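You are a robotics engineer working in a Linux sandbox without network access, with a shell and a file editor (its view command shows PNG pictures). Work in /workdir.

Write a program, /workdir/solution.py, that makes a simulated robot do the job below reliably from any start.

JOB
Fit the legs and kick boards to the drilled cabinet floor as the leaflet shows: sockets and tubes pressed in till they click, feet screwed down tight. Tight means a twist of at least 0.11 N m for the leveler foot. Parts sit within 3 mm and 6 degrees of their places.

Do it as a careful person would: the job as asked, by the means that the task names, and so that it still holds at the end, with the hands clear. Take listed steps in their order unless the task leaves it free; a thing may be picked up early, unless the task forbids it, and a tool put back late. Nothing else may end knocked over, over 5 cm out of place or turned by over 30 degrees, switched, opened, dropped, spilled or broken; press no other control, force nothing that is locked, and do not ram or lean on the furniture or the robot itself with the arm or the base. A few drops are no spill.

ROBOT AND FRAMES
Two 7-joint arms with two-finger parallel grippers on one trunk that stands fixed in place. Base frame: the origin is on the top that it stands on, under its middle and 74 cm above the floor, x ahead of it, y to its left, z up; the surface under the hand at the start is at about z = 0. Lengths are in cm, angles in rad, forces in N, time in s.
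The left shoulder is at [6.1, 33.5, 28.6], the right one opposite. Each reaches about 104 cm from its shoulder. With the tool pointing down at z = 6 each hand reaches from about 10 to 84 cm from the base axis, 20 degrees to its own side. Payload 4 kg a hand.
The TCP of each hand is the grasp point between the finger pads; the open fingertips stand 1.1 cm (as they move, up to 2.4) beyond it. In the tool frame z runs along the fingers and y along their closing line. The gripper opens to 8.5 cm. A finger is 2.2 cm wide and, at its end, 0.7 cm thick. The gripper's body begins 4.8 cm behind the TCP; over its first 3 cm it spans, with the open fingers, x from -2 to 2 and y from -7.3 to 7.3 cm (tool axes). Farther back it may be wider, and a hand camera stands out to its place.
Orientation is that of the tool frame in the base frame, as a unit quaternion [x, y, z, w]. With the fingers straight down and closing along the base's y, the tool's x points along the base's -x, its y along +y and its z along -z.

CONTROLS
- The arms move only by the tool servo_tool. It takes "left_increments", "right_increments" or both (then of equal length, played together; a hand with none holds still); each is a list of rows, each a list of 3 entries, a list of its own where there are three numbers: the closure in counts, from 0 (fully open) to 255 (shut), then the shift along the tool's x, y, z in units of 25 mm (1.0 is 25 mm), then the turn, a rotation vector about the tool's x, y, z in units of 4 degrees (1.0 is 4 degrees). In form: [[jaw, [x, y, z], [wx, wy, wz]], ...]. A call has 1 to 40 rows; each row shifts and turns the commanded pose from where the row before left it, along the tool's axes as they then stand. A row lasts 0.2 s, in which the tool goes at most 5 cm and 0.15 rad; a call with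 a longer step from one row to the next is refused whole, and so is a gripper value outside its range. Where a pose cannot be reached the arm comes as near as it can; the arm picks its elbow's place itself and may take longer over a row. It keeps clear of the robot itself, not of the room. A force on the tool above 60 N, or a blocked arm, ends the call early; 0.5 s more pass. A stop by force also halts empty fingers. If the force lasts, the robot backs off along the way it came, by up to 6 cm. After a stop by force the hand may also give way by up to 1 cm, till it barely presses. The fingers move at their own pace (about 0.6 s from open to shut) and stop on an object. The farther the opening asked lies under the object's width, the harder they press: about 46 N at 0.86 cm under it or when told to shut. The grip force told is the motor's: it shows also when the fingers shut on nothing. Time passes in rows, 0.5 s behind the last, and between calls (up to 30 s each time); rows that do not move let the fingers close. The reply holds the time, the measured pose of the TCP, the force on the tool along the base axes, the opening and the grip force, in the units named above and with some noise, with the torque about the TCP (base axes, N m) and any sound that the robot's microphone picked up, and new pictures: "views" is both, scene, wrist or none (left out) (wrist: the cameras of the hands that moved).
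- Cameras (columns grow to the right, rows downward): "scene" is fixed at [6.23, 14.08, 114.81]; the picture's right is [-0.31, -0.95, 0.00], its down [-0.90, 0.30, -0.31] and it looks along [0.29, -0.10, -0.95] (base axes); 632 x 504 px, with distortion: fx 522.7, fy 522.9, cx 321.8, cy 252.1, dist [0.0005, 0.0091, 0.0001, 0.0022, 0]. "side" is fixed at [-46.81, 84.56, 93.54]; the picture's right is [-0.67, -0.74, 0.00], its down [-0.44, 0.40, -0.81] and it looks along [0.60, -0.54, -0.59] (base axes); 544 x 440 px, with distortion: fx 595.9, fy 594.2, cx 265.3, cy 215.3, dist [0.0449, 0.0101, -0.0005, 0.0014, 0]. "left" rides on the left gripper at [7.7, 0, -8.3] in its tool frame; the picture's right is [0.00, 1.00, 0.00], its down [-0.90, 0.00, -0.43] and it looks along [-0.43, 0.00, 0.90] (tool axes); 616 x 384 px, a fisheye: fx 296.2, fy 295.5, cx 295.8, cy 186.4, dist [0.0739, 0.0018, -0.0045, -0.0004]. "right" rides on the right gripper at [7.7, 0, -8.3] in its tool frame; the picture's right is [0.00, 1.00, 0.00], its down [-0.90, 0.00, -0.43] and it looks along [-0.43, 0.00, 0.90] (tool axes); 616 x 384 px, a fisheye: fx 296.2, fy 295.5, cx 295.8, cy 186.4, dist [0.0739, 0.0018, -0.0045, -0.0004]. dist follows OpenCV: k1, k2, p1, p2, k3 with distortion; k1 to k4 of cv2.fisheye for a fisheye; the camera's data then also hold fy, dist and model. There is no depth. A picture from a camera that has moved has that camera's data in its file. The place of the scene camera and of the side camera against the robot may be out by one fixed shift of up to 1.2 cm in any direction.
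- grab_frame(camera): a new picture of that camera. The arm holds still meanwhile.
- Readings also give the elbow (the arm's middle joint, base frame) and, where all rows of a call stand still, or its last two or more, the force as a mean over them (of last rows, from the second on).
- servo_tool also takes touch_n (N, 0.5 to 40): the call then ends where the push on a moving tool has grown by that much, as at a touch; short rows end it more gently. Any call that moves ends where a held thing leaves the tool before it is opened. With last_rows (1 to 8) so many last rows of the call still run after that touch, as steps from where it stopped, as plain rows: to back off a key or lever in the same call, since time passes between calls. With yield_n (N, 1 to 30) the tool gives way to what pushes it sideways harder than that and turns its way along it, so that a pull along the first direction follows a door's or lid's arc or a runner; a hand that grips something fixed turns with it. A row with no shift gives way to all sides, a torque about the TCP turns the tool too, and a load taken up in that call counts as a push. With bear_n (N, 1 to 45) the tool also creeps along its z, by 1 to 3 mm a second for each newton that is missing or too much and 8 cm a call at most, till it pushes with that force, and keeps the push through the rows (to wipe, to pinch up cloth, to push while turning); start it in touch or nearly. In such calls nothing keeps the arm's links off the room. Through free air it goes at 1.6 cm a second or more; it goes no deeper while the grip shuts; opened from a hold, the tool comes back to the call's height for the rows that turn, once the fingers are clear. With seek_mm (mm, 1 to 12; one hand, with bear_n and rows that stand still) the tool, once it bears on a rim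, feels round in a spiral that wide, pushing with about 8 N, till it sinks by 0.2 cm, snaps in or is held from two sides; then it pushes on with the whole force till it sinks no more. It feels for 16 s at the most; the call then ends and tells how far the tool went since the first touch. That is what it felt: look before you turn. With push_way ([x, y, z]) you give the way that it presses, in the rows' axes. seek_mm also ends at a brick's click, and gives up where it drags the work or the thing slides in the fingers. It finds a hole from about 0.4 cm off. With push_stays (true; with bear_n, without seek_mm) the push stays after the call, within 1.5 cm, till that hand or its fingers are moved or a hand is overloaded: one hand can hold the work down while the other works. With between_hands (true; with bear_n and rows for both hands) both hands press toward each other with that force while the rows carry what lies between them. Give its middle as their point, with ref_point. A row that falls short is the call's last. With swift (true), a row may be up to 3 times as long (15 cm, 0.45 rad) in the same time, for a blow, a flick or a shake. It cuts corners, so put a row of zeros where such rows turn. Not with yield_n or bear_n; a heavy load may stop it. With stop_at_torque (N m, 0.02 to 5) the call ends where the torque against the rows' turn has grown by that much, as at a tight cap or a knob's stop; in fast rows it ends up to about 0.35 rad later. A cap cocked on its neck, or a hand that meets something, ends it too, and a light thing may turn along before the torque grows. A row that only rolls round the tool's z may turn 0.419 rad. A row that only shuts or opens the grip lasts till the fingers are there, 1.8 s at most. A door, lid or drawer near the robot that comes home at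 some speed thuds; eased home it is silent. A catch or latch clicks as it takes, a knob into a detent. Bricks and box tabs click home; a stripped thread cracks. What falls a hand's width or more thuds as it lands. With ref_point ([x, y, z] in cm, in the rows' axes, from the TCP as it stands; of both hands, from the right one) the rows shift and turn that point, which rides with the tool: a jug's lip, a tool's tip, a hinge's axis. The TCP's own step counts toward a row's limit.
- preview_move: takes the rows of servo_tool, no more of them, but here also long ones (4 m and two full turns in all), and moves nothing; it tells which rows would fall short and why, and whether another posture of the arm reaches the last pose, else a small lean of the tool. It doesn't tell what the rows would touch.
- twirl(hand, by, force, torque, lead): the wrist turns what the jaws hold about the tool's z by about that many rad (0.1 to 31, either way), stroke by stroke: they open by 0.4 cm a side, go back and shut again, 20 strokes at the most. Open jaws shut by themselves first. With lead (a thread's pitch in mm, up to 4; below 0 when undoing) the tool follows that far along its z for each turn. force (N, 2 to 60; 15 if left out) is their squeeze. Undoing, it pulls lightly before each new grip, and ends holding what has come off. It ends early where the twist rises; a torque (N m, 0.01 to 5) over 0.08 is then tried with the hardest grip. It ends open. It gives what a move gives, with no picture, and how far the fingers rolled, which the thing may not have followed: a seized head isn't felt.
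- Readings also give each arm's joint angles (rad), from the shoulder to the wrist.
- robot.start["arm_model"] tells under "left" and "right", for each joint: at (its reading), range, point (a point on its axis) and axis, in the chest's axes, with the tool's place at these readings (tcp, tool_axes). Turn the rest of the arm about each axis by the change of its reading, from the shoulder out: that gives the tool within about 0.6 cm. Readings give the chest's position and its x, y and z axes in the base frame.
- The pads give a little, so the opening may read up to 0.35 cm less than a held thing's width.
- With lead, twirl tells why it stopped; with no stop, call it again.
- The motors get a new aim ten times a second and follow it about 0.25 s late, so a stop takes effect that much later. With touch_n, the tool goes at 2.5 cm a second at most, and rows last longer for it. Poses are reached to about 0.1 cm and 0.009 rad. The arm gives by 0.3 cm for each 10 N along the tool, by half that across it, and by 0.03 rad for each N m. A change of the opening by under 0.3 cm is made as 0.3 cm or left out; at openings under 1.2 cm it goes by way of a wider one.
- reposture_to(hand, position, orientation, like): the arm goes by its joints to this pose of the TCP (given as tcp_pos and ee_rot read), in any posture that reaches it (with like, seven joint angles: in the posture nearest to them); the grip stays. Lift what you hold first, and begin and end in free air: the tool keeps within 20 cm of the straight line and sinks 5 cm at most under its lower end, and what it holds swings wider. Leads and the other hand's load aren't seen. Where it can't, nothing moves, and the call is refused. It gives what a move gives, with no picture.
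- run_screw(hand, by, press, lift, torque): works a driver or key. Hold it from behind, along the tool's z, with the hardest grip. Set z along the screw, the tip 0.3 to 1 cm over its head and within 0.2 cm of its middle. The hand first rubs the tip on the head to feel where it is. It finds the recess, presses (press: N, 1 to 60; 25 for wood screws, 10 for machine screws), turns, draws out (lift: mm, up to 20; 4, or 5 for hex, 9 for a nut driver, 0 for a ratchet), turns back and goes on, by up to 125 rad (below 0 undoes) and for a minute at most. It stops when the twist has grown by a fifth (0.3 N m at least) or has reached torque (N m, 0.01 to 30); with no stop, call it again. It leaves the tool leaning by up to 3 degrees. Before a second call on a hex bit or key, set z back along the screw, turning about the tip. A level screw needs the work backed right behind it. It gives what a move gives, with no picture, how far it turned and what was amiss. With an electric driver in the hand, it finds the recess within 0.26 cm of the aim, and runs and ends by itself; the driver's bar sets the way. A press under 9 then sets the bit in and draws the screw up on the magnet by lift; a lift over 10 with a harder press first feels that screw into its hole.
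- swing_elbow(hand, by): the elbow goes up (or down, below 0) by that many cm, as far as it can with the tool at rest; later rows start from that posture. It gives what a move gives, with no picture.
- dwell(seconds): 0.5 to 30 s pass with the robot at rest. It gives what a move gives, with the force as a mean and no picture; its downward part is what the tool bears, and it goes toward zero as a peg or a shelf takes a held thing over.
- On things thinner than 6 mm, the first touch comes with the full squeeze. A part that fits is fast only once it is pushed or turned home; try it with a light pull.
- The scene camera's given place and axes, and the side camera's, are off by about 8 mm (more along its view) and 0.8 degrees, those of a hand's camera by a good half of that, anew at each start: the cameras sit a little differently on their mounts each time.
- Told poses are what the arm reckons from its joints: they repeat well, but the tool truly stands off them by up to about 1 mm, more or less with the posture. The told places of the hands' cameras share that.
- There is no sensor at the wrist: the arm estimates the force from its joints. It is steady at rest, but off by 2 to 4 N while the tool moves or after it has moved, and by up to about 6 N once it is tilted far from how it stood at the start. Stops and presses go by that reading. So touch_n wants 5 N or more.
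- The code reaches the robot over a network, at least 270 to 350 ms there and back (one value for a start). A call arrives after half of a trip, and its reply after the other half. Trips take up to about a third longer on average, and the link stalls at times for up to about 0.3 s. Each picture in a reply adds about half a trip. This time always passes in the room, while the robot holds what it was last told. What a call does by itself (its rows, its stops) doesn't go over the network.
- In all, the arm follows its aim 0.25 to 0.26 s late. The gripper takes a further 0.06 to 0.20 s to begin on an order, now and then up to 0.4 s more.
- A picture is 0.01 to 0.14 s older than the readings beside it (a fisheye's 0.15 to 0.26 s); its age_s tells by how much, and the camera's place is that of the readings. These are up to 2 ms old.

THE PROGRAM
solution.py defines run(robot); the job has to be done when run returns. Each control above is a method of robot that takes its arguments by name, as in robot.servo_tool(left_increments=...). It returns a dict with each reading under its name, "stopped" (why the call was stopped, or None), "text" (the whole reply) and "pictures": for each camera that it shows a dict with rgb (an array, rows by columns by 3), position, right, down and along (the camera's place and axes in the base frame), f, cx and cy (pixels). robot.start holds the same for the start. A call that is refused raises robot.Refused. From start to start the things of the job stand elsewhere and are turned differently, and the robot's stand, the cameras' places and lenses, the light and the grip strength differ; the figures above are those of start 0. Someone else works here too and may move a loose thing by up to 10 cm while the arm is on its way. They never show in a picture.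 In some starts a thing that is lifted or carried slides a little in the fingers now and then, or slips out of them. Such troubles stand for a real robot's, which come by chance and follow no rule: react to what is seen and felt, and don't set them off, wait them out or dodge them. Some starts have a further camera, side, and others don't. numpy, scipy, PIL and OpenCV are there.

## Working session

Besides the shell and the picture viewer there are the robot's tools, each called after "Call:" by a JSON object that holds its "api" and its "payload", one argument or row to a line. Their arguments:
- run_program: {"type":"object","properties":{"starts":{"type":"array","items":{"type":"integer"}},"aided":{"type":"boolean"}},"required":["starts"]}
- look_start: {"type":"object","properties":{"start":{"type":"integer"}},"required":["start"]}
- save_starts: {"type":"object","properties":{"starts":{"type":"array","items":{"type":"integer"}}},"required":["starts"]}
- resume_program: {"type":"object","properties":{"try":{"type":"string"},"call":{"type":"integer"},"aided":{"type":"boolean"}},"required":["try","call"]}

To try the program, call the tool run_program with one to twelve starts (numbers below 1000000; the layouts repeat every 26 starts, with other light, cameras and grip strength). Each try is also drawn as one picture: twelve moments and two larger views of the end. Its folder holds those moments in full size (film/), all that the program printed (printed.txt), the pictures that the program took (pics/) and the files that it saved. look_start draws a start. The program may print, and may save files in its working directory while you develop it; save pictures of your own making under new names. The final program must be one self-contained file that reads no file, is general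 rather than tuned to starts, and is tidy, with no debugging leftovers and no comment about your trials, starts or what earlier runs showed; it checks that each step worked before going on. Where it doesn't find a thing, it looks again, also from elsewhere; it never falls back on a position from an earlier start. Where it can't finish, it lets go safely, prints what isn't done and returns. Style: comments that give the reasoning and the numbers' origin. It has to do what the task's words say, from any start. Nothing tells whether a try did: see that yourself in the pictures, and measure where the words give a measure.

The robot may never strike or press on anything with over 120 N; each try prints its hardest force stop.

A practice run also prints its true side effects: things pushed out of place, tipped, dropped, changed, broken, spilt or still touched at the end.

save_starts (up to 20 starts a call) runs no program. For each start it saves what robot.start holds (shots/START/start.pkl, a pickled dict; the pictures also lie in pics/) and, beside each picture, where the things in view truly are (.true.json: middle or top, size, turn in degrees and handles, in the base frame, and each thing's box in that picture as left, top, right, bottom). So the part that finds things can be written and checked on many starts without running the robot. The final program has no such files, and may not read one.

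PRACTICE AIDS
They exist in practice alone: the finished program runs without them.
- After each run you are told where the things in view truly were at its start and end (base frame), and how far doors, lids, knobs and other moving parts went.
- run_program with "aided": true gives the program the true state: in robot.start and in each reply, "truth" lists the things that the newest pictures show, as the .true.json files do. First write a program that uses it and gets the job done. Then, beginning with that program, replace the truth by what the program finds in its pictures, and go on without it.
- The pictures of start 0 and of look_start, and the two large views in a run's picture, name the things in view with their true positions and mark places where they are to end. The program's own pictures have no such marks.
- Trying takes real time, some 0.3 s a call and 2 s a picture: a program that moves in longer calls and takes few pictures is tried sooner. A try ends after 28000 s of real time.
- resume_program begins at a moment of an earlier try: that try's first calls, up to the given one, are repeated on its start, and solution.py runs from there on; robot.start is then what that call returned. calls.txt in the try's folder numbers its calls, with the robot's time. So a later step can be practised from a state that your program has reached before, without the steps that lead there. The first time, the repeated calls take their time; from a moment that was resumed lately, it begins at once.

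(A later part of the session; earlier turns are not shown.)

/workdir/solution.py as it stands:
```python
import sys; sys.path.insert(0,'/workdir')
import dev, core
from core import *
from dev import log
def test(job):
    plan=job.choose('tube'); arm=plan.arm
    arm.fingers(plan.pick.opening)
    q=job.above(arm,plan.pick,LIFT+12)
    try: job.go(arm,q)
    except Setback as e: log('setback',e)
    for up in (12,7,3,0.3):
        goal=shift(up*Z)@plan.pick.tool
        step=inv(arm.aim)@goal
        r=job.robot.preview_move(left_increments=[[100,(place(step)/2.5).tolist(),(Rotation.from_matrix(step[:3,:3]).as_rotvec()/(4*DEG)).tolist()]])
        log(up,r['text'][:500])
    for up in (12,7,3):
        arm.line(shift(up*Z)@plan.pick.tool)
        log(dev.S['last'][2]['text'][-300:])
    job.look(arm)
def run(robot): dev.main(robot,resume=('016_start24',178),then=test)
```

```bash
cd /workdir && ls && wc -l src/* && cat build.sh res.sh && cat src/p0_head.py src/p1_*.py
```

```text
__pycache__
build.sh
cam.py
collect.py
core.py
ctx.sh
dev
dev.py
devlib.py
kin.py
layouts.py
lg.sh
mont.py
pics
rect.py
res.sh
runs
shots
solution.py
src
src_016
start0
survey.py
survey2.py
v
xlib.py
    16 src/p0_head.py
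   291 src/p1_shapes.py
   118 src/p2_arm.py
   426 src/p3_vision.py
   270 src/p4_motion.py
   208 src/p5_plan.py
   316 src/p6_bench.py
   389 src/p7_job.py
  2034 total
#!/bin/sh
cd /workdir; cat src/p*.py > core.py; python3 -c "import core"
#!/bin/sh
# res.sh folder n : make solution.py resume from a checkpoint
cat > /workdir/solution.py <<EOF
import sys; sys.path.insert(0,'/workdir')
import dev, core
def run(robot): dev.main(robot$( [ -n "$1" ] && echo ", resume=('$1', $2)"))
EOF
"""Fit legs and kick boards to a drilled cabinet floor with a two-armed robot.

The leaflet's order is kept: sockets, tubes, long board, short board with corner connector, feet.
Lengths are in cm, angles in rad, forces in N; poses are 4 x 4 matrices in the base frame.
"""
import collections
import contextlib
import functools
import itertools
import math

import cv2
import numpy as np
from scipy.sparse.csgraph import dijkstra
from scipy.spatial.transform import Rotation


# ======================================================================== poses and solids

X, Y, Z = np.eye(3)
DEG = math.pi / 180


def shift(v):
    """The pose(s) that shift by v."""
    v = np.asarray(v, float)
    pose = np.tile(np.eye(4), v.shape[:-1] + (1, 1))
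    pose[..., :3, 3] = v
    return pose


def turn(axis, angle):
    """The pose(s) that turn about a unit axis through the origin."""
    k = np.cross(np.eye(3), axis)
    angle = np.asarray(angle, float)[..., None, None]
    pose = np.tile(np.eye(4), angle.shape[:-2] + (1, 1))
    pose[..., :3, :3] += np.sin(angle) * k + (1 - np.cos(angle)) * (k @ k)
    return pose


def twist(shift_and_rotvec):
    """The pose of a shift and a rotation vector."""
    pose = shift(shift_and_rotvec[:3])
    pose[:3, :3] = Rotation.from_rotvec(shift_and_rotvec[3:]).as_matrix()
    return pose


def flat(x, y, yaw, z=0.0):
    return shift([x, y, z]) @ turn(Z, yaw)


def inv(pose):
    return np.linalg.inv(pose)


def place(pose):
    return pose[..., :3, 3]


def heading(pose):
    return math.atan2(pose[1, 0], pose[0, 0])


def carry(pose, points):
    """Points (n x 3) under a pose or under each of several."""
    return np.asarray(points) @ np.swapaxes(pose[..., :3, :3], -1, -2) + pose[..., None, :3, 3]


def length(v):
    return np.linalg.norm(v, axis=-1)


def unit(v):
    return v / np.maximum(length(v), 1e-9)[..., None]


def apart(a, b):
    """Distance and angle between two poses."""
    return length(place(a) - place(b)), Rotation.from_matrix(a[:3, :3].T @ b[:3, :3]).magnitude()


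def between(a, b, share):
    """The pose at that share of the straight way from a to b."""
    rotvec = Rotation.from_matrix(a[:3, :3].T @ b[:3, :3]).as_rotvec()
    return shift(share * (place(b) - place(a))) @ a @ twist([0, 0, 0, *(share * rotvec)])


class Solid(collections.namedtuple("Solid", "pose half round")):
    """A box or (round) a cylinder along its z, by its middle and half sizes."""

    def moved(self, pose):
        return Solid(pose @ self.pose, self.half, self.round)

    def grown(self, by):
        return Solid(self.pose, self.half + by, self.round)

    def distance(self, points):
        """Signed distance of points from the surface."""
        local = np.abs((points - place(self.pose)) @ self.pose[:3, :3])
        if self.round:
            over = np.stack([np.hypot(local[:, 0], local[:, 1]), local[:, 2]], 1) - self.half[1:]
        else:
            over = local - self.half
        return length(np.maximum(over, 0)) + np.minimum(over.max(1), 0)

    def hides(self, eye, points):
        """Which points the solid hides from the eye."""
        o = (eye - place(self.pose)) @ self.pose[:3, :3]
        d = (points - eye) @ self.pose[:3, :3] + 1e-9
        a, b = (-self.half - o) / d, (self.half - o) / d
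        enter, leave = np.minimum(a, b).max(1), np.maximum(a, b).min(1)
        if self.round:
            dd = d[:, 0] ** 2 + d[:, 1] ** 2
            middle = -(d[:, :2] @ o[:2]) / dd
            chord = np.sqrt(np.maximum(middle ** 2 - (o[:2] @ o[:2] - self.half[0] ** 2) / dd, 0))
            enter, leave = np.maximum(enter, middle - chord), np.minimum(leave, middle + chord)
        return (enter < leave) & (enter < 1) & (leave > 0)

    def pieces(self):
        """The solid cut into pieces that are short enough to look straight in a fisheye picture."""
        counts = np.ceil(self.half / 5).astype(int)
        if self.round:
            counts[:2] = 1
        half = self.half / counts
        return [Solid(self.pose @ shift((2 * np.array(index) + 1) * half - self.half), half, self.round)
                for index in np.ndindex(*counts)]

    def corners(self):
        """Points whose hull is the solid."""
        if self.round:
            around = np.arange(16) * math.pi / 8
            local = [(math.cos(a), math.sin(a), z) for z in (-1, 1) for a in around]
        else:
            local = list(itertools.product((-1, 1), repeat=3))
        return carry(self.pose, local * self.half)


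def box(x0, x1, y0, y1, z0, z1):
    low, high = np.array([x0, y0, z0], float), np.array([x1, y1, z1], float)
    return Solid(shift((low + high) / 2), np.abs(high - low) / 2, False)


def cylinder(radius, z0, z1, x=0.0, y=0.0):
    return Solid(shift([x, y, (z0 + z1) / 2]), np.array([radius, radius, (z1 - z0) / 2]), True)


def gaps(points, radii, solids, far=3.0):
    """The least gap, up to `far`, between each set of balls (n x m x 3) and the solids."""
    points, radii = points.reshape(-1, 3), np.broadcast_to(radii, points.shape[:-1])
    count, radii = radii.shape, radii.ravel()
    gap = np.full(len(points), far)
    x, y, low = points[:, 0].copy(), points[:, 1].copy(), points[:, 2] - radii - far
    for solid in solids:
        extent = np.abs(solid.pose[:3, :3]) @ solid.half
        middle = place(solid.pose)
        near = np.flatnonzero(low < middle[2] + extent[2])
        near = near[np.abs(y[near] - middle[1]) < extent[1] + far + radii[near]]
        near = near[np.abs(x[near] - middle[0]) < extent[0] + far + radii[near]]
        if len(near):
            gap[near] = np.minimum(gap[near], solid.distance(points[near]) - radii[near])
    return gap.reshape(count).min(-1)


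# ======================================================================== the kit and the bench
# Sizes were measured in calibrated hand-camera pictures and by touch. Each part's origin lies in
# the middle of the end that goes down, with z up as the part is fitted.

FLOOR_TOP = 1.8
HOLES = [(-9.5, -7.5), (9.5, -7.5), (-9.5, 7.5), (9.5, 7.5)]    # the front is the floor's -y side
PITCH = 0.4                          # of a foot's thread, which has three turns
CLIP_OUT = 3.95                      # from a board's middle plane to the axes of its clips
CLIPS = {"long board": ((-10.6, 8.4), 3.4, 4.8), "short board": ((-6.4, 8.6), 5.2, 6.6)}   # x, z, z


def board_shape(kind, half_length):
    along, z0, z1 = CLIPS[kind]
    return ([box(-half_length, half_length, -0.6, 0.6, 0, 9)]
            + [box(x - 0.7, x + 0.7, 0.6, CLIP_OUT - 1.7, z0, z1) for x in along]
            + [cylinder(1.8, z0, z1, x, CLIP_OUT) for x in along])


SHAPES = {
    "floor": [box(-15, 15, -13, 13, 0, FLOOR_TOP)],
    "socket": [cylinder(0.7, 0, 1.2), cylinder(2.8, 1.2, 1.6), cylinder(1.88, 1.6, 4.2)],
    "tube": [cylinder(1.4, 0.12, 8.98), cylinder(1.06, 0, 9.1)],     # bevelled ends, one with a bore
    "foot": [cylinder(0.9, 0, 1.6), cylinder(2.3, 1.6, 3.4)],       # the ribs of its pad stand out to 2.4
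    "long board": board_shape("long board", 13.6),
    "short board": board_shape("short board", 11.6),
    # A square core with two channels, open toward +x and +y, between fins.
    "connector": [box(-0.9, 0.9, -0.9, 0.9, 0, 9),
                  box(0.9, 1.7, -0.9, -0.7, 0, 9), box(0.9, 1.7, 0.7, 0.9, 0, 9),
                  box(-0.9, -0.7, 0.9, 1.7, 0, 9), box(0.7, 0.9, 0.9, 1.7, 0, 9)],
    "racks": [box(-16, 16, y - 2.25, y + 2.25, 0, top) for y, top in ((8, 1.4), (0, 1.4), (-7.5, 1.8))],
    # The leaflet leans back from its lower edge (the origin) on a stand behind it.
    "leaflet": [box(0, 31.2, -21, 21, -0.1, 0.1).moved(turn(Y, -60 * DEG)), box(0, 17, -21, 21, 0, 0.2)],
}
ROUND = ("socket", "tube", "foot")
BOARDS = ("long board", "short board")

# The places in the floor's frame, as the leaflet's view from above has them. The connector's core
# clears the boards' ends by only 0.05 cm, so they are set 0.12 cm off it, within the play of their clips.
CORNER = (HOLES[0][0] - CLIP_OUT, HOLES[0][1] - CLIP_OUT)
SEATS = {
    "socket": [shift([x, y, 0.6]) for x, y in HOLES],
    "tube": [shift([x, y, 2.3]) for x, y in HOLES],
    "foot": [shift([x, y, 9.8]) for x, y in HOLES],
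    "long board": [flat(1.1 + 0.12, CORNER[1], 0, FLOOR_TOP)],
    "short board": [flat(CORNER[0], 1.1 + 0.12, -math.pi / 2, FLOOR_TOP)],
    "connector": [flat(*CORNER, 0, FLOOR_TOP)],
}

# How far over its seat a part first meets what it goes into or over.
ENTRY = {"socket": 1.2, "tube": 2.5, "long board": 6.2, "short board": 4.4, "connector": 9.0, "foot": 1.6}
# How far over its seat it is let go: a foot lies on the start of its thread, and the connector
# slides down the rest by itself, as one finger is then just over a board.
PROUD = {"connector": 2.4, "foot": 1.2}

# The racks are fixed to the table. In their frame: the table's outline, the low holders for the boards
# and the connector, and the next bench with its own things and leaflet.
TABLE = np.array([(-42, -30), (18, -30), (38, -10), (38, 70), (18, 90), (-42, 90)])
FIXTURES = ([box(x - 1.5, x + 1.5, y - 1.9, y + 1.9, 0, 1.6) for x in (-9.5, 9.5) for y in (59.8, 69.3)]
            + [box(-16.3, -15.6, 50.3, 54.5, 0, 1.1), box(-16.3, -12.3, 53.8, 54.5, 0, 1.1)]
            + [box(-60, 30, -130, -35, 0, 8), box(-12, 18, -130, -42, 0, 29)])

# The robot's camera post (foot, plate, leaning pole) and the two columns that carry the arms.
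POST = [cylinder(5.3, 0, 7), cylinder(4, 7, 11), box(-13, 8, -3.2, 3.2, 9, 13),
        cylinder(2.4, 0, 100).moved(shift([0, 0, 11]) @ turn(Y, -15.5 * DEG))]
COLUMNS = {side: [cylinder(4.9, 0, 16, 6, y), cylinder(6.4, 16, 30, 6, y), box(-1, 6, y - 3.6, y + 3.6, 0, 9)]
           for side, y in (("left", 33), ("right", -33))}


class Thing:
    """A part or a piece of furniture; a fitted part has a seat, its pose in the floor's frame."""

    def __init__(self, kind, pose, seat=None):
        self.kind, self.pose, self.seat = kind, pose, seat
        self.score = 0.0             # how well it matched the pictures
        self.bore = 0.0              # of a tube: the evidence that its open end is its top
        self.home = False            # it is fitted for good: clicked in, screwed tight
        self.lost = False            # it has gone to a place not yet known
        self.tried = []              # tool poses in which a hand has gone for it
        self.offered = 0             # how often it has been brought to a seat since it was picked up

    def solids(self):
        return [solid.moved(self.pose) for solid in SHAPES[self.kind]]

    def body(self):
        return max(self.solids(), key=lambda solid: solid.half.prod())

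    def points(self):
        return carry(self.pose, balls(self.kind))

    def middle(self):
        return place(self.pose @ shift([0, 0, height(self.kind) / 2]))

    def lowest(self):
        """The height of its lowest point; a board's clips are open and never reach under its edge."""
        return min(solid.corners()[:, 2].min() for solid in ([self.body()] if self.kind in BOARDS else self.solids()))

    def tilt(self):
        """In degrees from upright."""
        return math.acos(np.clip(self.pose[2, 2], -1, 1)) / DEG


def solids_of(things):
    return [solid for thing in things for solid in thing.solids()]


def height(kind):
    return max(solid.pose[2, 3] + solid.half[2] for solid in SHAPES[kind])


@functools.cache
def balls(kind):
    """Small balls all over a part, to check its way while it is carried."""
    points = []
    for solid in SHAPES[kind]:
        steps = [np.linspace(-h, h, 2 + int(h)) for h in solid.half]
        if solid.round:
            around = np.arange(8) * math.pi / 4
            local = [(solid.half[0] * math.cos(a), solid.half[0] * math.sin(a), z)
                     for a in around for z in steps[2]]
        else:
            local = list(itertools.product(*steps))
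        points.append(carry(solid.pose, local))
    return np.vstack(points)



def resting(kind, tilt, roll=0):
    """The pose of a kind that lies on the table with its middle over the origin, tilted by degrees."""
    pose = turn(X if kind in BOARDS else Y, tilt * DEG) @ turn(Z, roll * DEG) @ shift([0, 0, -height(kind) / 2])
    return shift(-Thing(kind, pose).lowest() * Z) @ pose


def spun(pose, kind, count):
    """A pose turned about the upright through the thing's middle, in `count` equal steps."""
    middle = shift(Thing(kind, pose).middle())
    return list(middle @ turn(Z, np.arange(count) * 2 * math.pi / count) @ inv(middle) @ pose)


# The tilts at which a kind can lie still, as follows from its shape: a socket also on peg and flange, on
# flange and collar, or on its head; a foot on stem and pad, on its rim, or on its sole; a board on its
# clips or on its face. The connector is the same with its ends exchanged.
RESTS = {"socket": (0, 29, 109.5, 180), "foot": (0, 49, 90, 180), "tube": (0, 90), "connector": (0, 90),
         "long board": (0, -36, 90), "short board": (0, -48, 90)}
END_OVER = {"tube": shift([0, 0, 9.1]) @ turn(Y, math.pi), "connector": shift([0, 0, 9]) @ turn(unit(X + Y), math.pi)}
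```

```bash
cd /workdir && cat src/p7_job.py
```

```text
# ======================================================================== the job

# The leaflet's fifth step has both the short board and the connector. The board goes first: its clips
# then have only the tubes to find, and the connector slides down over the two boards' ends.
ORDER = ("socket", "tube", "long board", "short board", "connector", "foot")
TOUCH = 6                            # the force reading is off by up to 4 N while the tool moves
# A twist of 0.1 N m leaves a foot 12 degrees short of the end of its thread and 0.22 brings it there;
# much more only turns the loose floor on the table.
SNUG, TIGHT = 0.1, 0.25


class Job(Bench):
    """The leaflet's steps."""

    def run(self):
        try:
            self.survey()
            self.assemble()
            self.inspect()
        except Setback as trouble:
            print(f"Giving up: {trouble}.")
        self.finish()

    def missing(self, kind):
        return len(SEATS[kind]) - sum(part.home for part in self.fitted(kind))

    def assemble(self):
        """Fit one kind after another, looking again after each setback, till a part takes too many steps."""
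        troubled = False
        for kind in ORDER:
            steps = collections.Counter()            # by the number of parts still missing
            while self.missing(kind):
                steps[self.missing(kind)] += 1
                if steps[self.missing(kind)] > 12:
                    raise Setback(f"a {kind} cannot be fitted")
                try:
                    if troubled:
                        self.recover()
                    troubled = False
                    self.step(kind)
                except Setback as trouble:
                    print(f"Setback: {trouble}.")
                    troubled = True

    def step(self, kind):
        """Do the next thing toward fitting a kind."""
        for arm in self.arms:
            if arm.load:
                return self.carry_on(arm)
        for part in self.fitted():
            if not part.home:
                return self.screw(part) if part.kind == "foot" else self.press(part)
        for tube in self.loose("tube") if kind == "tube" else ():
            self.check_ends(tube)
        plan = self.choose(kind)
        if self.fetch(plan):
            if plan.goal.seat is None:
                self.set_down(plan.arm, plan.goal, plan.put)
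            else:
                self.insert(plan.arm, plan.goal.seat, plan.put)

    def inspect(self):
        """Look at the finished work, and tell of what does not show in its place."""
        views = self.look_over(place(self.floor.pose))
        if not self.follow_floor(views):
            raise Setback("the finished work is not to be seen")
        for part in self.fitted():
            over = 0 if part.kind in ("socket", "tube") else self.over_seat(part, views)
            if over is None or over > 0.3:
                print(f"A {part.kind} does not show in its place.")

    def finish(self):
        """Put down what is still held, take the hands clear, and tell what is not done."""
        for arm in self.arms:
            for action in (self.back_off, self.put_away, self.park):
                try:
                    action(arm)
                except Setback as trouble:
                    print(f"In clearing up: {trouble}.")
        left = [f"{self.missing(kind)} x {kind}" for kind in ORDER if self.missing(kind)]
        print(f"Not fitted: {', '.join(left)}." if left else "All parts are fitted.")

    # ---------------------------------------------------------------- planning

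    def seats(self, kind):
        """The free seats of a kind, as things in the poses in which they are let go."""
        free = [seat for seat in SEATS[kind] if not any(part.seat is seat for part in self.parts)]
        return [Thing(kind, self.floor.pose @ seat @ shift(PROUD.get(kind, 0) * Z), seat) for seat in free]

    def spots(self, part):
        """Places to set a part down: the floor's middle, and bare table in good reach."""
        cells = CELLS[::6, ::6].reshape(-1, 2)
        points = np.c_[cells, np.ones(len(cells))]
        room = np.min([solid.distance(points) for solid in
                       solids_of(self.things(part)) + POST + COLUMNS["left"] + COLUMNS["right"]], 0)
        bare = cv2.erode(self.bare, np.ones((19, 19)))[::6, ::6].ravel() > 0.5
        # With the fingers down, a hand reaches from 28 to 70 cm from its shoulder's axis.
        out = np.array([length(cells - arm.chain.points[0, :2]) for arm in self.arms])
        reach = np.minimum(np.minimum(out - 30, 66 - out), 5).clip(-10)
        worth = np.minimum(room, 10) + reach.max(0) + 0.3 * reach.min(0) - length(points - part.middle()) / 20
        worth[~bare | (room < 5)] = -np.inf
        spots = [place(self.floor.pose @ shift([0, 0, FLOOR_TOP]))]
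        while len(spots) < 7 and np.isfinite(worth.max()):
            spots.append(points[worth.argmax()] * [1, 1, 0])
            worth[length(points - spots[-1]) < 12] = -np.inf
        return spots

    def planner(self):
        return Planner(self.arms, lambda arm, part: self.obstacles(arm, part, parked=True))

    def choose(self, kind):
        planner, parts, seats = self.planner(), self.loose(kind), self.seats(kind)
        plan = planner.direct([part for part in parts if part.checked], seats)
        for part in parts:
            plan = plan or planner.staged(part, seats, self.spots(part))
        if not plan:
            raise Setback(f"no hand gets at a {kind}")
        return planner.smoothed(plan)

    def above(self, arm, stand, by):
        """The posture with the tool that far over a stand."""
        q = stand.q
        for share in (0.25, 0.5, 0.75, 1):
            q = arm.chain.follow(q, shift(share * by * Z) @ stand.tool, 4)
        return q

    # ---------------------------------------------------------------- picking up and setting down

    def fetch(self, plan):
        """Pick a part up, after a look at it from close by; false if that calls for a new plan."""
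        arm, part = plan.arm, plan.part
        self.focus = part
        arm.fingers(plan.pick.opening)
        self.go(arm, self.above(arm, plan.pick, LIFT))
        before = part.pose
        if not self.refit_part(part, [self.look(arm)]):
            self.parts.remove(part)
            raise Setback(f"a {part.kind} is not where it was")
        # A round part's spin about its own axis means nothing.
        moved = swung(before, part.pose, part.kind) if part.kind in ROUND else part.pose @ inv(before)
        tool = moved @ plan.pick.tool
        distance, angle = apart(tool, plan.pick.tool)
        if distance > 1.0 or angle > 10 * DEG or not (part.checked or plan.goal.seat is None):
            return False
        arm.exactly(shift(3.5 * Z) @ tool)
        part.tried.append(tool)
        if arm.rise(-3.5, 0.5, touch_n=TOUCH + 2) and plan.grip.pinch:
            arm.rise(-1.0, 0.1, touch_n=TOUCH)
        if arm.tool[2, 3] > tool[2, 3] + 0.3:
            raise Setback(f"the hand met something on its way to a {part.kind}")
        arm.fingers(0)
        if abs(arm.width - plan.grip.width + 0.1) > 0.4:
            arm.fingers(plan.pick.opening)
            raise Setback(f"the fingers missed a {part.kind}")
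        # Closing, the fingers bring the part to their middle and square with their pads.
        arm.load, arm.hold = part, centred(inv(arm.tool) @ part.pose, inv(tool) @ part.pose, part.kind)
        part.offered = 0
        arm.rise(LIFT)
        return True

    def refit_load(self, arm, view):
        """See how the load sits in the fingers: nearly as it was taken, unless it has clearly slid or turned.

        Left free, the fit trades depth and pitch against each other by 0.2 cm and 3 degrees.
        """
        part, cover, found = arm.load, self.cover(arm.load), []
        for slide, pitch, reach, doubt in ((0.05, 0.012, 8, 0), (0.5, 0.1, 12, 0.12), (1.0, 0.3, 30, 0.15)):
            part.pose = arm.tool @ arm.hold
            score = fit(part, [view], cover, [0.1 + slide, 0.08, slide, 0.01, pitch, 0.01], arm.tool, reach)
            found.append((score - doubt, part.pose))
        part.score, part.pose = max(found, key=lambda find: find[0])
        checked = part.checked
        if part.kind == "tube":
            self.read_ends(part, view)
        arm.hold = inv(arm.tool) @ part.pose
        if checked and not part.checked:
            raise Setback("a tube seems to be the wrong way round")

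    def tool_for(self, arm, goal):
        """The tool pose that has the load at a goal."""
        if arm.load.kind in ROUND:
            return swung(arm.load.pose, goal, arm.load.kind) @ arm.tool
        return goal @ inv(arm.hold)

    def set_down(self, arm, goal, stand):
        self.go(arm, self.above(arm, stand, 4))
        self.refit_load(arm, self.look(arm))
        # A tube whose ends have only now become known is laid down as it is held.
        pose = goal.pose if arm.load.pose[:3, 2] @ goal.pose[:3, 2] > 0 else goal.pose @ END_OVER
        arm.line(shift(1.0 * Z) @ self.tool_for(arm, pose), 1.0, touch_n=TOUCH + 2)
        arm.rise(-1.5, 0.1, touch_n=TOUCH)
        self.let_go(arm, stand.opening)

    def let_go(self, arm, opening):
        arm.load = None
        arm.fingers(opening)
        arm.rise(LIFT)

    # ---------------------------------------------------------------- fitting

    def target(self, kind, seat, view):
        """Where a part is to go, by a picture of the place: the connector where the boards truly meet."""
        pose = self.floor.pose @ seat
        if kind == "connector":
            boards = [board for board in self.fitted() if board.kind in BOARDS]
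            for board in boards:
                fit(board, [view], self.cover(board), [0.1, 0.1, 0.02, 0.003, 0, 0.01], reach=4)
            normals = np.array([board.pose[:2, 1] for board in boards])
            pose[:2, 3] = np.linalg.solve(normals, (normals * [place(board.pose)[:2] for board in boards]).sum(1))
            for board in boards:     # a channel has 0.1 cm of play each way, of which a board's end may take some
                along = carry(inv(board.pose), [place(pose)])[0, 0]
                gap = abs(along) - SHAPES[board.kind][0].half[0] - 0.9
                pose[:3, 3] += board.pose[:3, 0] * np.sign(along) * max(0.1 - gap, 0) / 2
        return pose

    def probe(self, arm, tool, start, end):
        """Feel downward from `start` over a tool pose to `end` over it; gives how far over it the tool stops."""
        arm.exactly(shift(start * Z) @ tool)
        arm.line(shift(end * Z) @ tool, 0.15, touch_n=TOUCH)
        return arm.tool[2, 3] - tool[2, 3]

    def enter(self, arm, seat):
        """Bring the load into the mouth of its seat; gives the tool pose that has it home.

        Where it lands on the rim, it is lifted, looked at again and tried a little to one side after
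        another: dragged over the rim, a long part would turn between the fingers.
        """
        kind, entry = arm.load.kind, ENTRY[arm.load.kind]
        ring, limit = turn(Z, np.array([0, 2, 4, 1, 3, 5]) * math.pi / 3)[:, :3, 0], entry - 0.4
        for i, aside in enumerate((0 * Z, 0 * Z, *(0.13 * ring), *(0.27 * ring))):
            view = self.check_floor(arm)
            self.refit_load(arm, view)
            tool = shift(aside) @ self.tool_for(arm, self.target(kind, seat, view))
            if kind == "foot" and i == 0:
                # Its stem sinks only 0.3 cm, so the rim's height is felt first, off to the side of a
                # finger, where the touch cannot tilt the foot.
                limit = self.probe(arm, tool @ shift(1.2 * Y), entry + 0.5, entry - 0.5) - 0.15
                arm.rise(0.7)
            if self.probe(arm, tool, entry + 0.5, entry - 1.0) < limit:
                return tool
            arm.rise(0.7)
        raise Setback(f"a {kind} does not go in")

    def insert(self, arm, seat, stand):
        """Bring the load to its seat, and home as far as that goes with the grip that it is held in."""
        part = self.focus = arm.load
        proud, clicks = PROUD.get(part.kind, 0), arm.clicks
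        part.offered += 1
        self.go(arm, self.above(arm, stand, ENTRY[part.kind] - proud + 2))
        tool = self.enter(arm, seat)
        if not arm.stopped:
            arm.line(shift((proud - 0.4 * (part.kind != "connector")) * Z) @ tool, 0.4, touch_n=TOUCH + 2)
        if part.kind in ("socket", "tube"):
            self.click_in(arm, clicks)
            part.home = True
        elif arm.tool[2, 3] - tool[2, 3] > proud + 0.3:
            arm.bear(12, 8)
        part.seat, part.pose = seat, shift(proud * (part.kind == "foot") * Z) @ self.floor.pose @ seat
        self.let_go(arm, stand.opening)
        view = self.check_floor(arm)
        if not part.home:
            part.home = self.confirm(part, view) < 0.15 and part.kind != "foot"

    def click_in(self, arm, clicks):
        """Push the load down harder and harder till one more click is heard; it takes up to 45 N."""
        for force in (35, 45):
            if arm.clicks == clicks:
                arm.bear(force, 5)
        if arm.clicks == clicks:     # the reading may flatter: the arm gives 1.7 cm at about 55 N
            start = arm.aim
            arm.rise(-1.7, 0.15)
            arm.line(start)
        if arm.clicks == clicks:
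            raise Setback(f"a {arm.load.kind} does not click")

    def confirm(self, part, view):
        """How far a part that has been put in its place stands over its seat."""
        over = self.over_seat(part, [view])
        if over is None:
            part.lost = True
            raise Setback(f"a {part.kind} has not stayed in its place")
        return over

    def reach_for(self, part, ways, plays):
        """Bring the handier hand over a fitted part, for one of the grips; gives the arm and its tool pose there."""
        self.focus = part
        stands = [(stand(arm, way, part, self.obstacles(arm, part, parked=True), plays), arm)
                  for way in ways for arm in self.arms]
        if not any(found for found, _ in stands):
            raise Setback(f"no hand gets at a {part.kind}")
        found, arm = min((pair for pair in stands if pair[0]), key=lambda pair: pair[0].cost)
        arm.fingers(found.opening)
        self.go(arm, self.above(arm, found, 5))
        before = part.middle()
        self.confirm(part, self.check_floor(arm))
        return arm, shift(part.middle() - before) @ found.tool

    def press(self, part):
        """Push a board or the connector down with shut fingertips, which also feel how high it stands."""
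        ways = [grip([0, 0, 10], 0, np.arange(0, 360, 30), pitch, 0, 0) for pitch in (0, -25, 25)]
        arm, tool = self.reach_for(part, ways, (0,))
        self.probe(arm, tool, 1.0, -4.0)
        arm.bear(20, 8)
        tips = pad_balls(arm.width)
        over = (carry(arm.tool, tips[:, :3])[:, 2] - tips[:, 3]).min() - FLOOR_TOP - height(part.kind)
        arm.rise(LIFT)
        if over > 0.25:
            raise Setback(f"a {part.kind} does not go down")
        part.home, part.pose = True, self.floor.pose @ part.seat

    def screw(self, foot):
        """Screw down a foot that lies on its tube, with the tool on its axis and the fingertips over the boards."""
        arm, tool = self.reach_for(foot, [grip([0, 0, 2.7], 4.8, np.arange(0, 360, 15), 0, 0.65, 0)], PUT_PLAYS)
        if self.probe(arm, tool, 2.5, 0) > 0.3:
            raise Setback("the hand met something on its way to a foot")
        # Run down gently, since the end of the thread comes at speed, and only then pull tight. A call
        # lasts a minute at most; the thread's three turns are 19 rad.
        left, torque, tight = 23.0, SNUG, False
        while left > 0.5 and not tight:
            risen = arm.twirl(left, torque)
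            left -= max(abs(arm.rolled), 0.5)
            tight, torque = risen and torque == TIGHT, TIGHT if risen else SNUG
        arm.rise(LIFT)
        foot.pose = self.floor.pose @ foot.seat
        if self.confirm(foot, self.check_floor(arm)) > 0.25 or not tight:
            raise Setback("a foot is not screwed down")
        foot.home = True

    # ---------------------------------------------------------------- after a setback

    def back_off(self, arm):
        if arm.tool[2, 3] < 30:
            arm.rise(LIFT)

    def recover(self):
        """Get the hands clear, then see how things stand."""
        for arm in self.arms:
            self.back_off(arm)
        self.parts = [part for part in self.parts if not part.lost]
        self.review(self.focus.middle())

    def carry_on(self, arm):
        """Bring a part that is still in the fingers to a seat once more, or else put it away."""
        part, way, planner = arm.load, held(arm), self.planner()
        found = [(planner.stand(arm, way, goal, part, PUT_PLAYS), goal.seat) for goal in self.seats(part.kind)]
        found = [pair for pair in found if pair[0]]
        if not found or not part.checked or part.offered > 1:
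            return self.put_away(arm)
        put, seat = min(found, key=lambda pair: pair[0].cost)
        self.insert(arm, seat, put)

    def put_away(self, arm):
        """Set the load, if any, down anywhere that the hand can as it holds it."""
        if not arm.load:
            return
        part, way, planner = arm.load, held(arm), self.planner()
        # For choice it is to rest as it was found; else it is let go as it hangs, just over the table.
        rests = [resting(part.kind, tilt) for tilt in ((90, 0, 180) if part.kind == "tube" else (0,))]
        hand = arm.hand_balls()
        lowest = min((carry(arm.tool, hand[:, :3])[:, 2] - hand[:, 3]).min() - 0.5,
                     carry(part.pose, balls(part.kind))[:, 2].min())
        rests.append(shift(-part.middle() * [1, 1, 0] - lowest * Z) @ part.pose)
        for rest, spot in itertools.product(rests, self.spots(part)[1:]):
            for pose in spun(shift(spot) @ rest, part.kind, 8):
                goal = Thing(part.kind, pose)
                put = planner.stand(arm, way, goal, part, PUT_PLAYS)
                if put:
                    return self.set_down(arm, goal, put)
        raise Setback(f"there is no place to set a {part.kind} down")


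def swung(before, after, kind):
    """The least motion that brings a round part's axis and middle from one pose to another."""
    axis = np.cross(before[:3, 2], after[:3, 2])
    swing = turn(unit(axis), math.atan2(length(axis), before[:3, 2] @ after[:3, 2]))
    return shift(Thing(kind, after).middle()) @ swing @ shift(-Thing(kind, before).middle())


def centred(measured, planned, kind):
    """A part's pose in the tool frame: along the pads as measured, across them as planned."""
    change = measured @ inv(planned)
    pitch = Rotation.from_matrix(change[:3, :3]).as_rotvec()[1]
    return shift(place(change) * [1, 0, 1]) @ turn(Y, pitch) @ planned


def run(robot):
    Job(robot).run()
```

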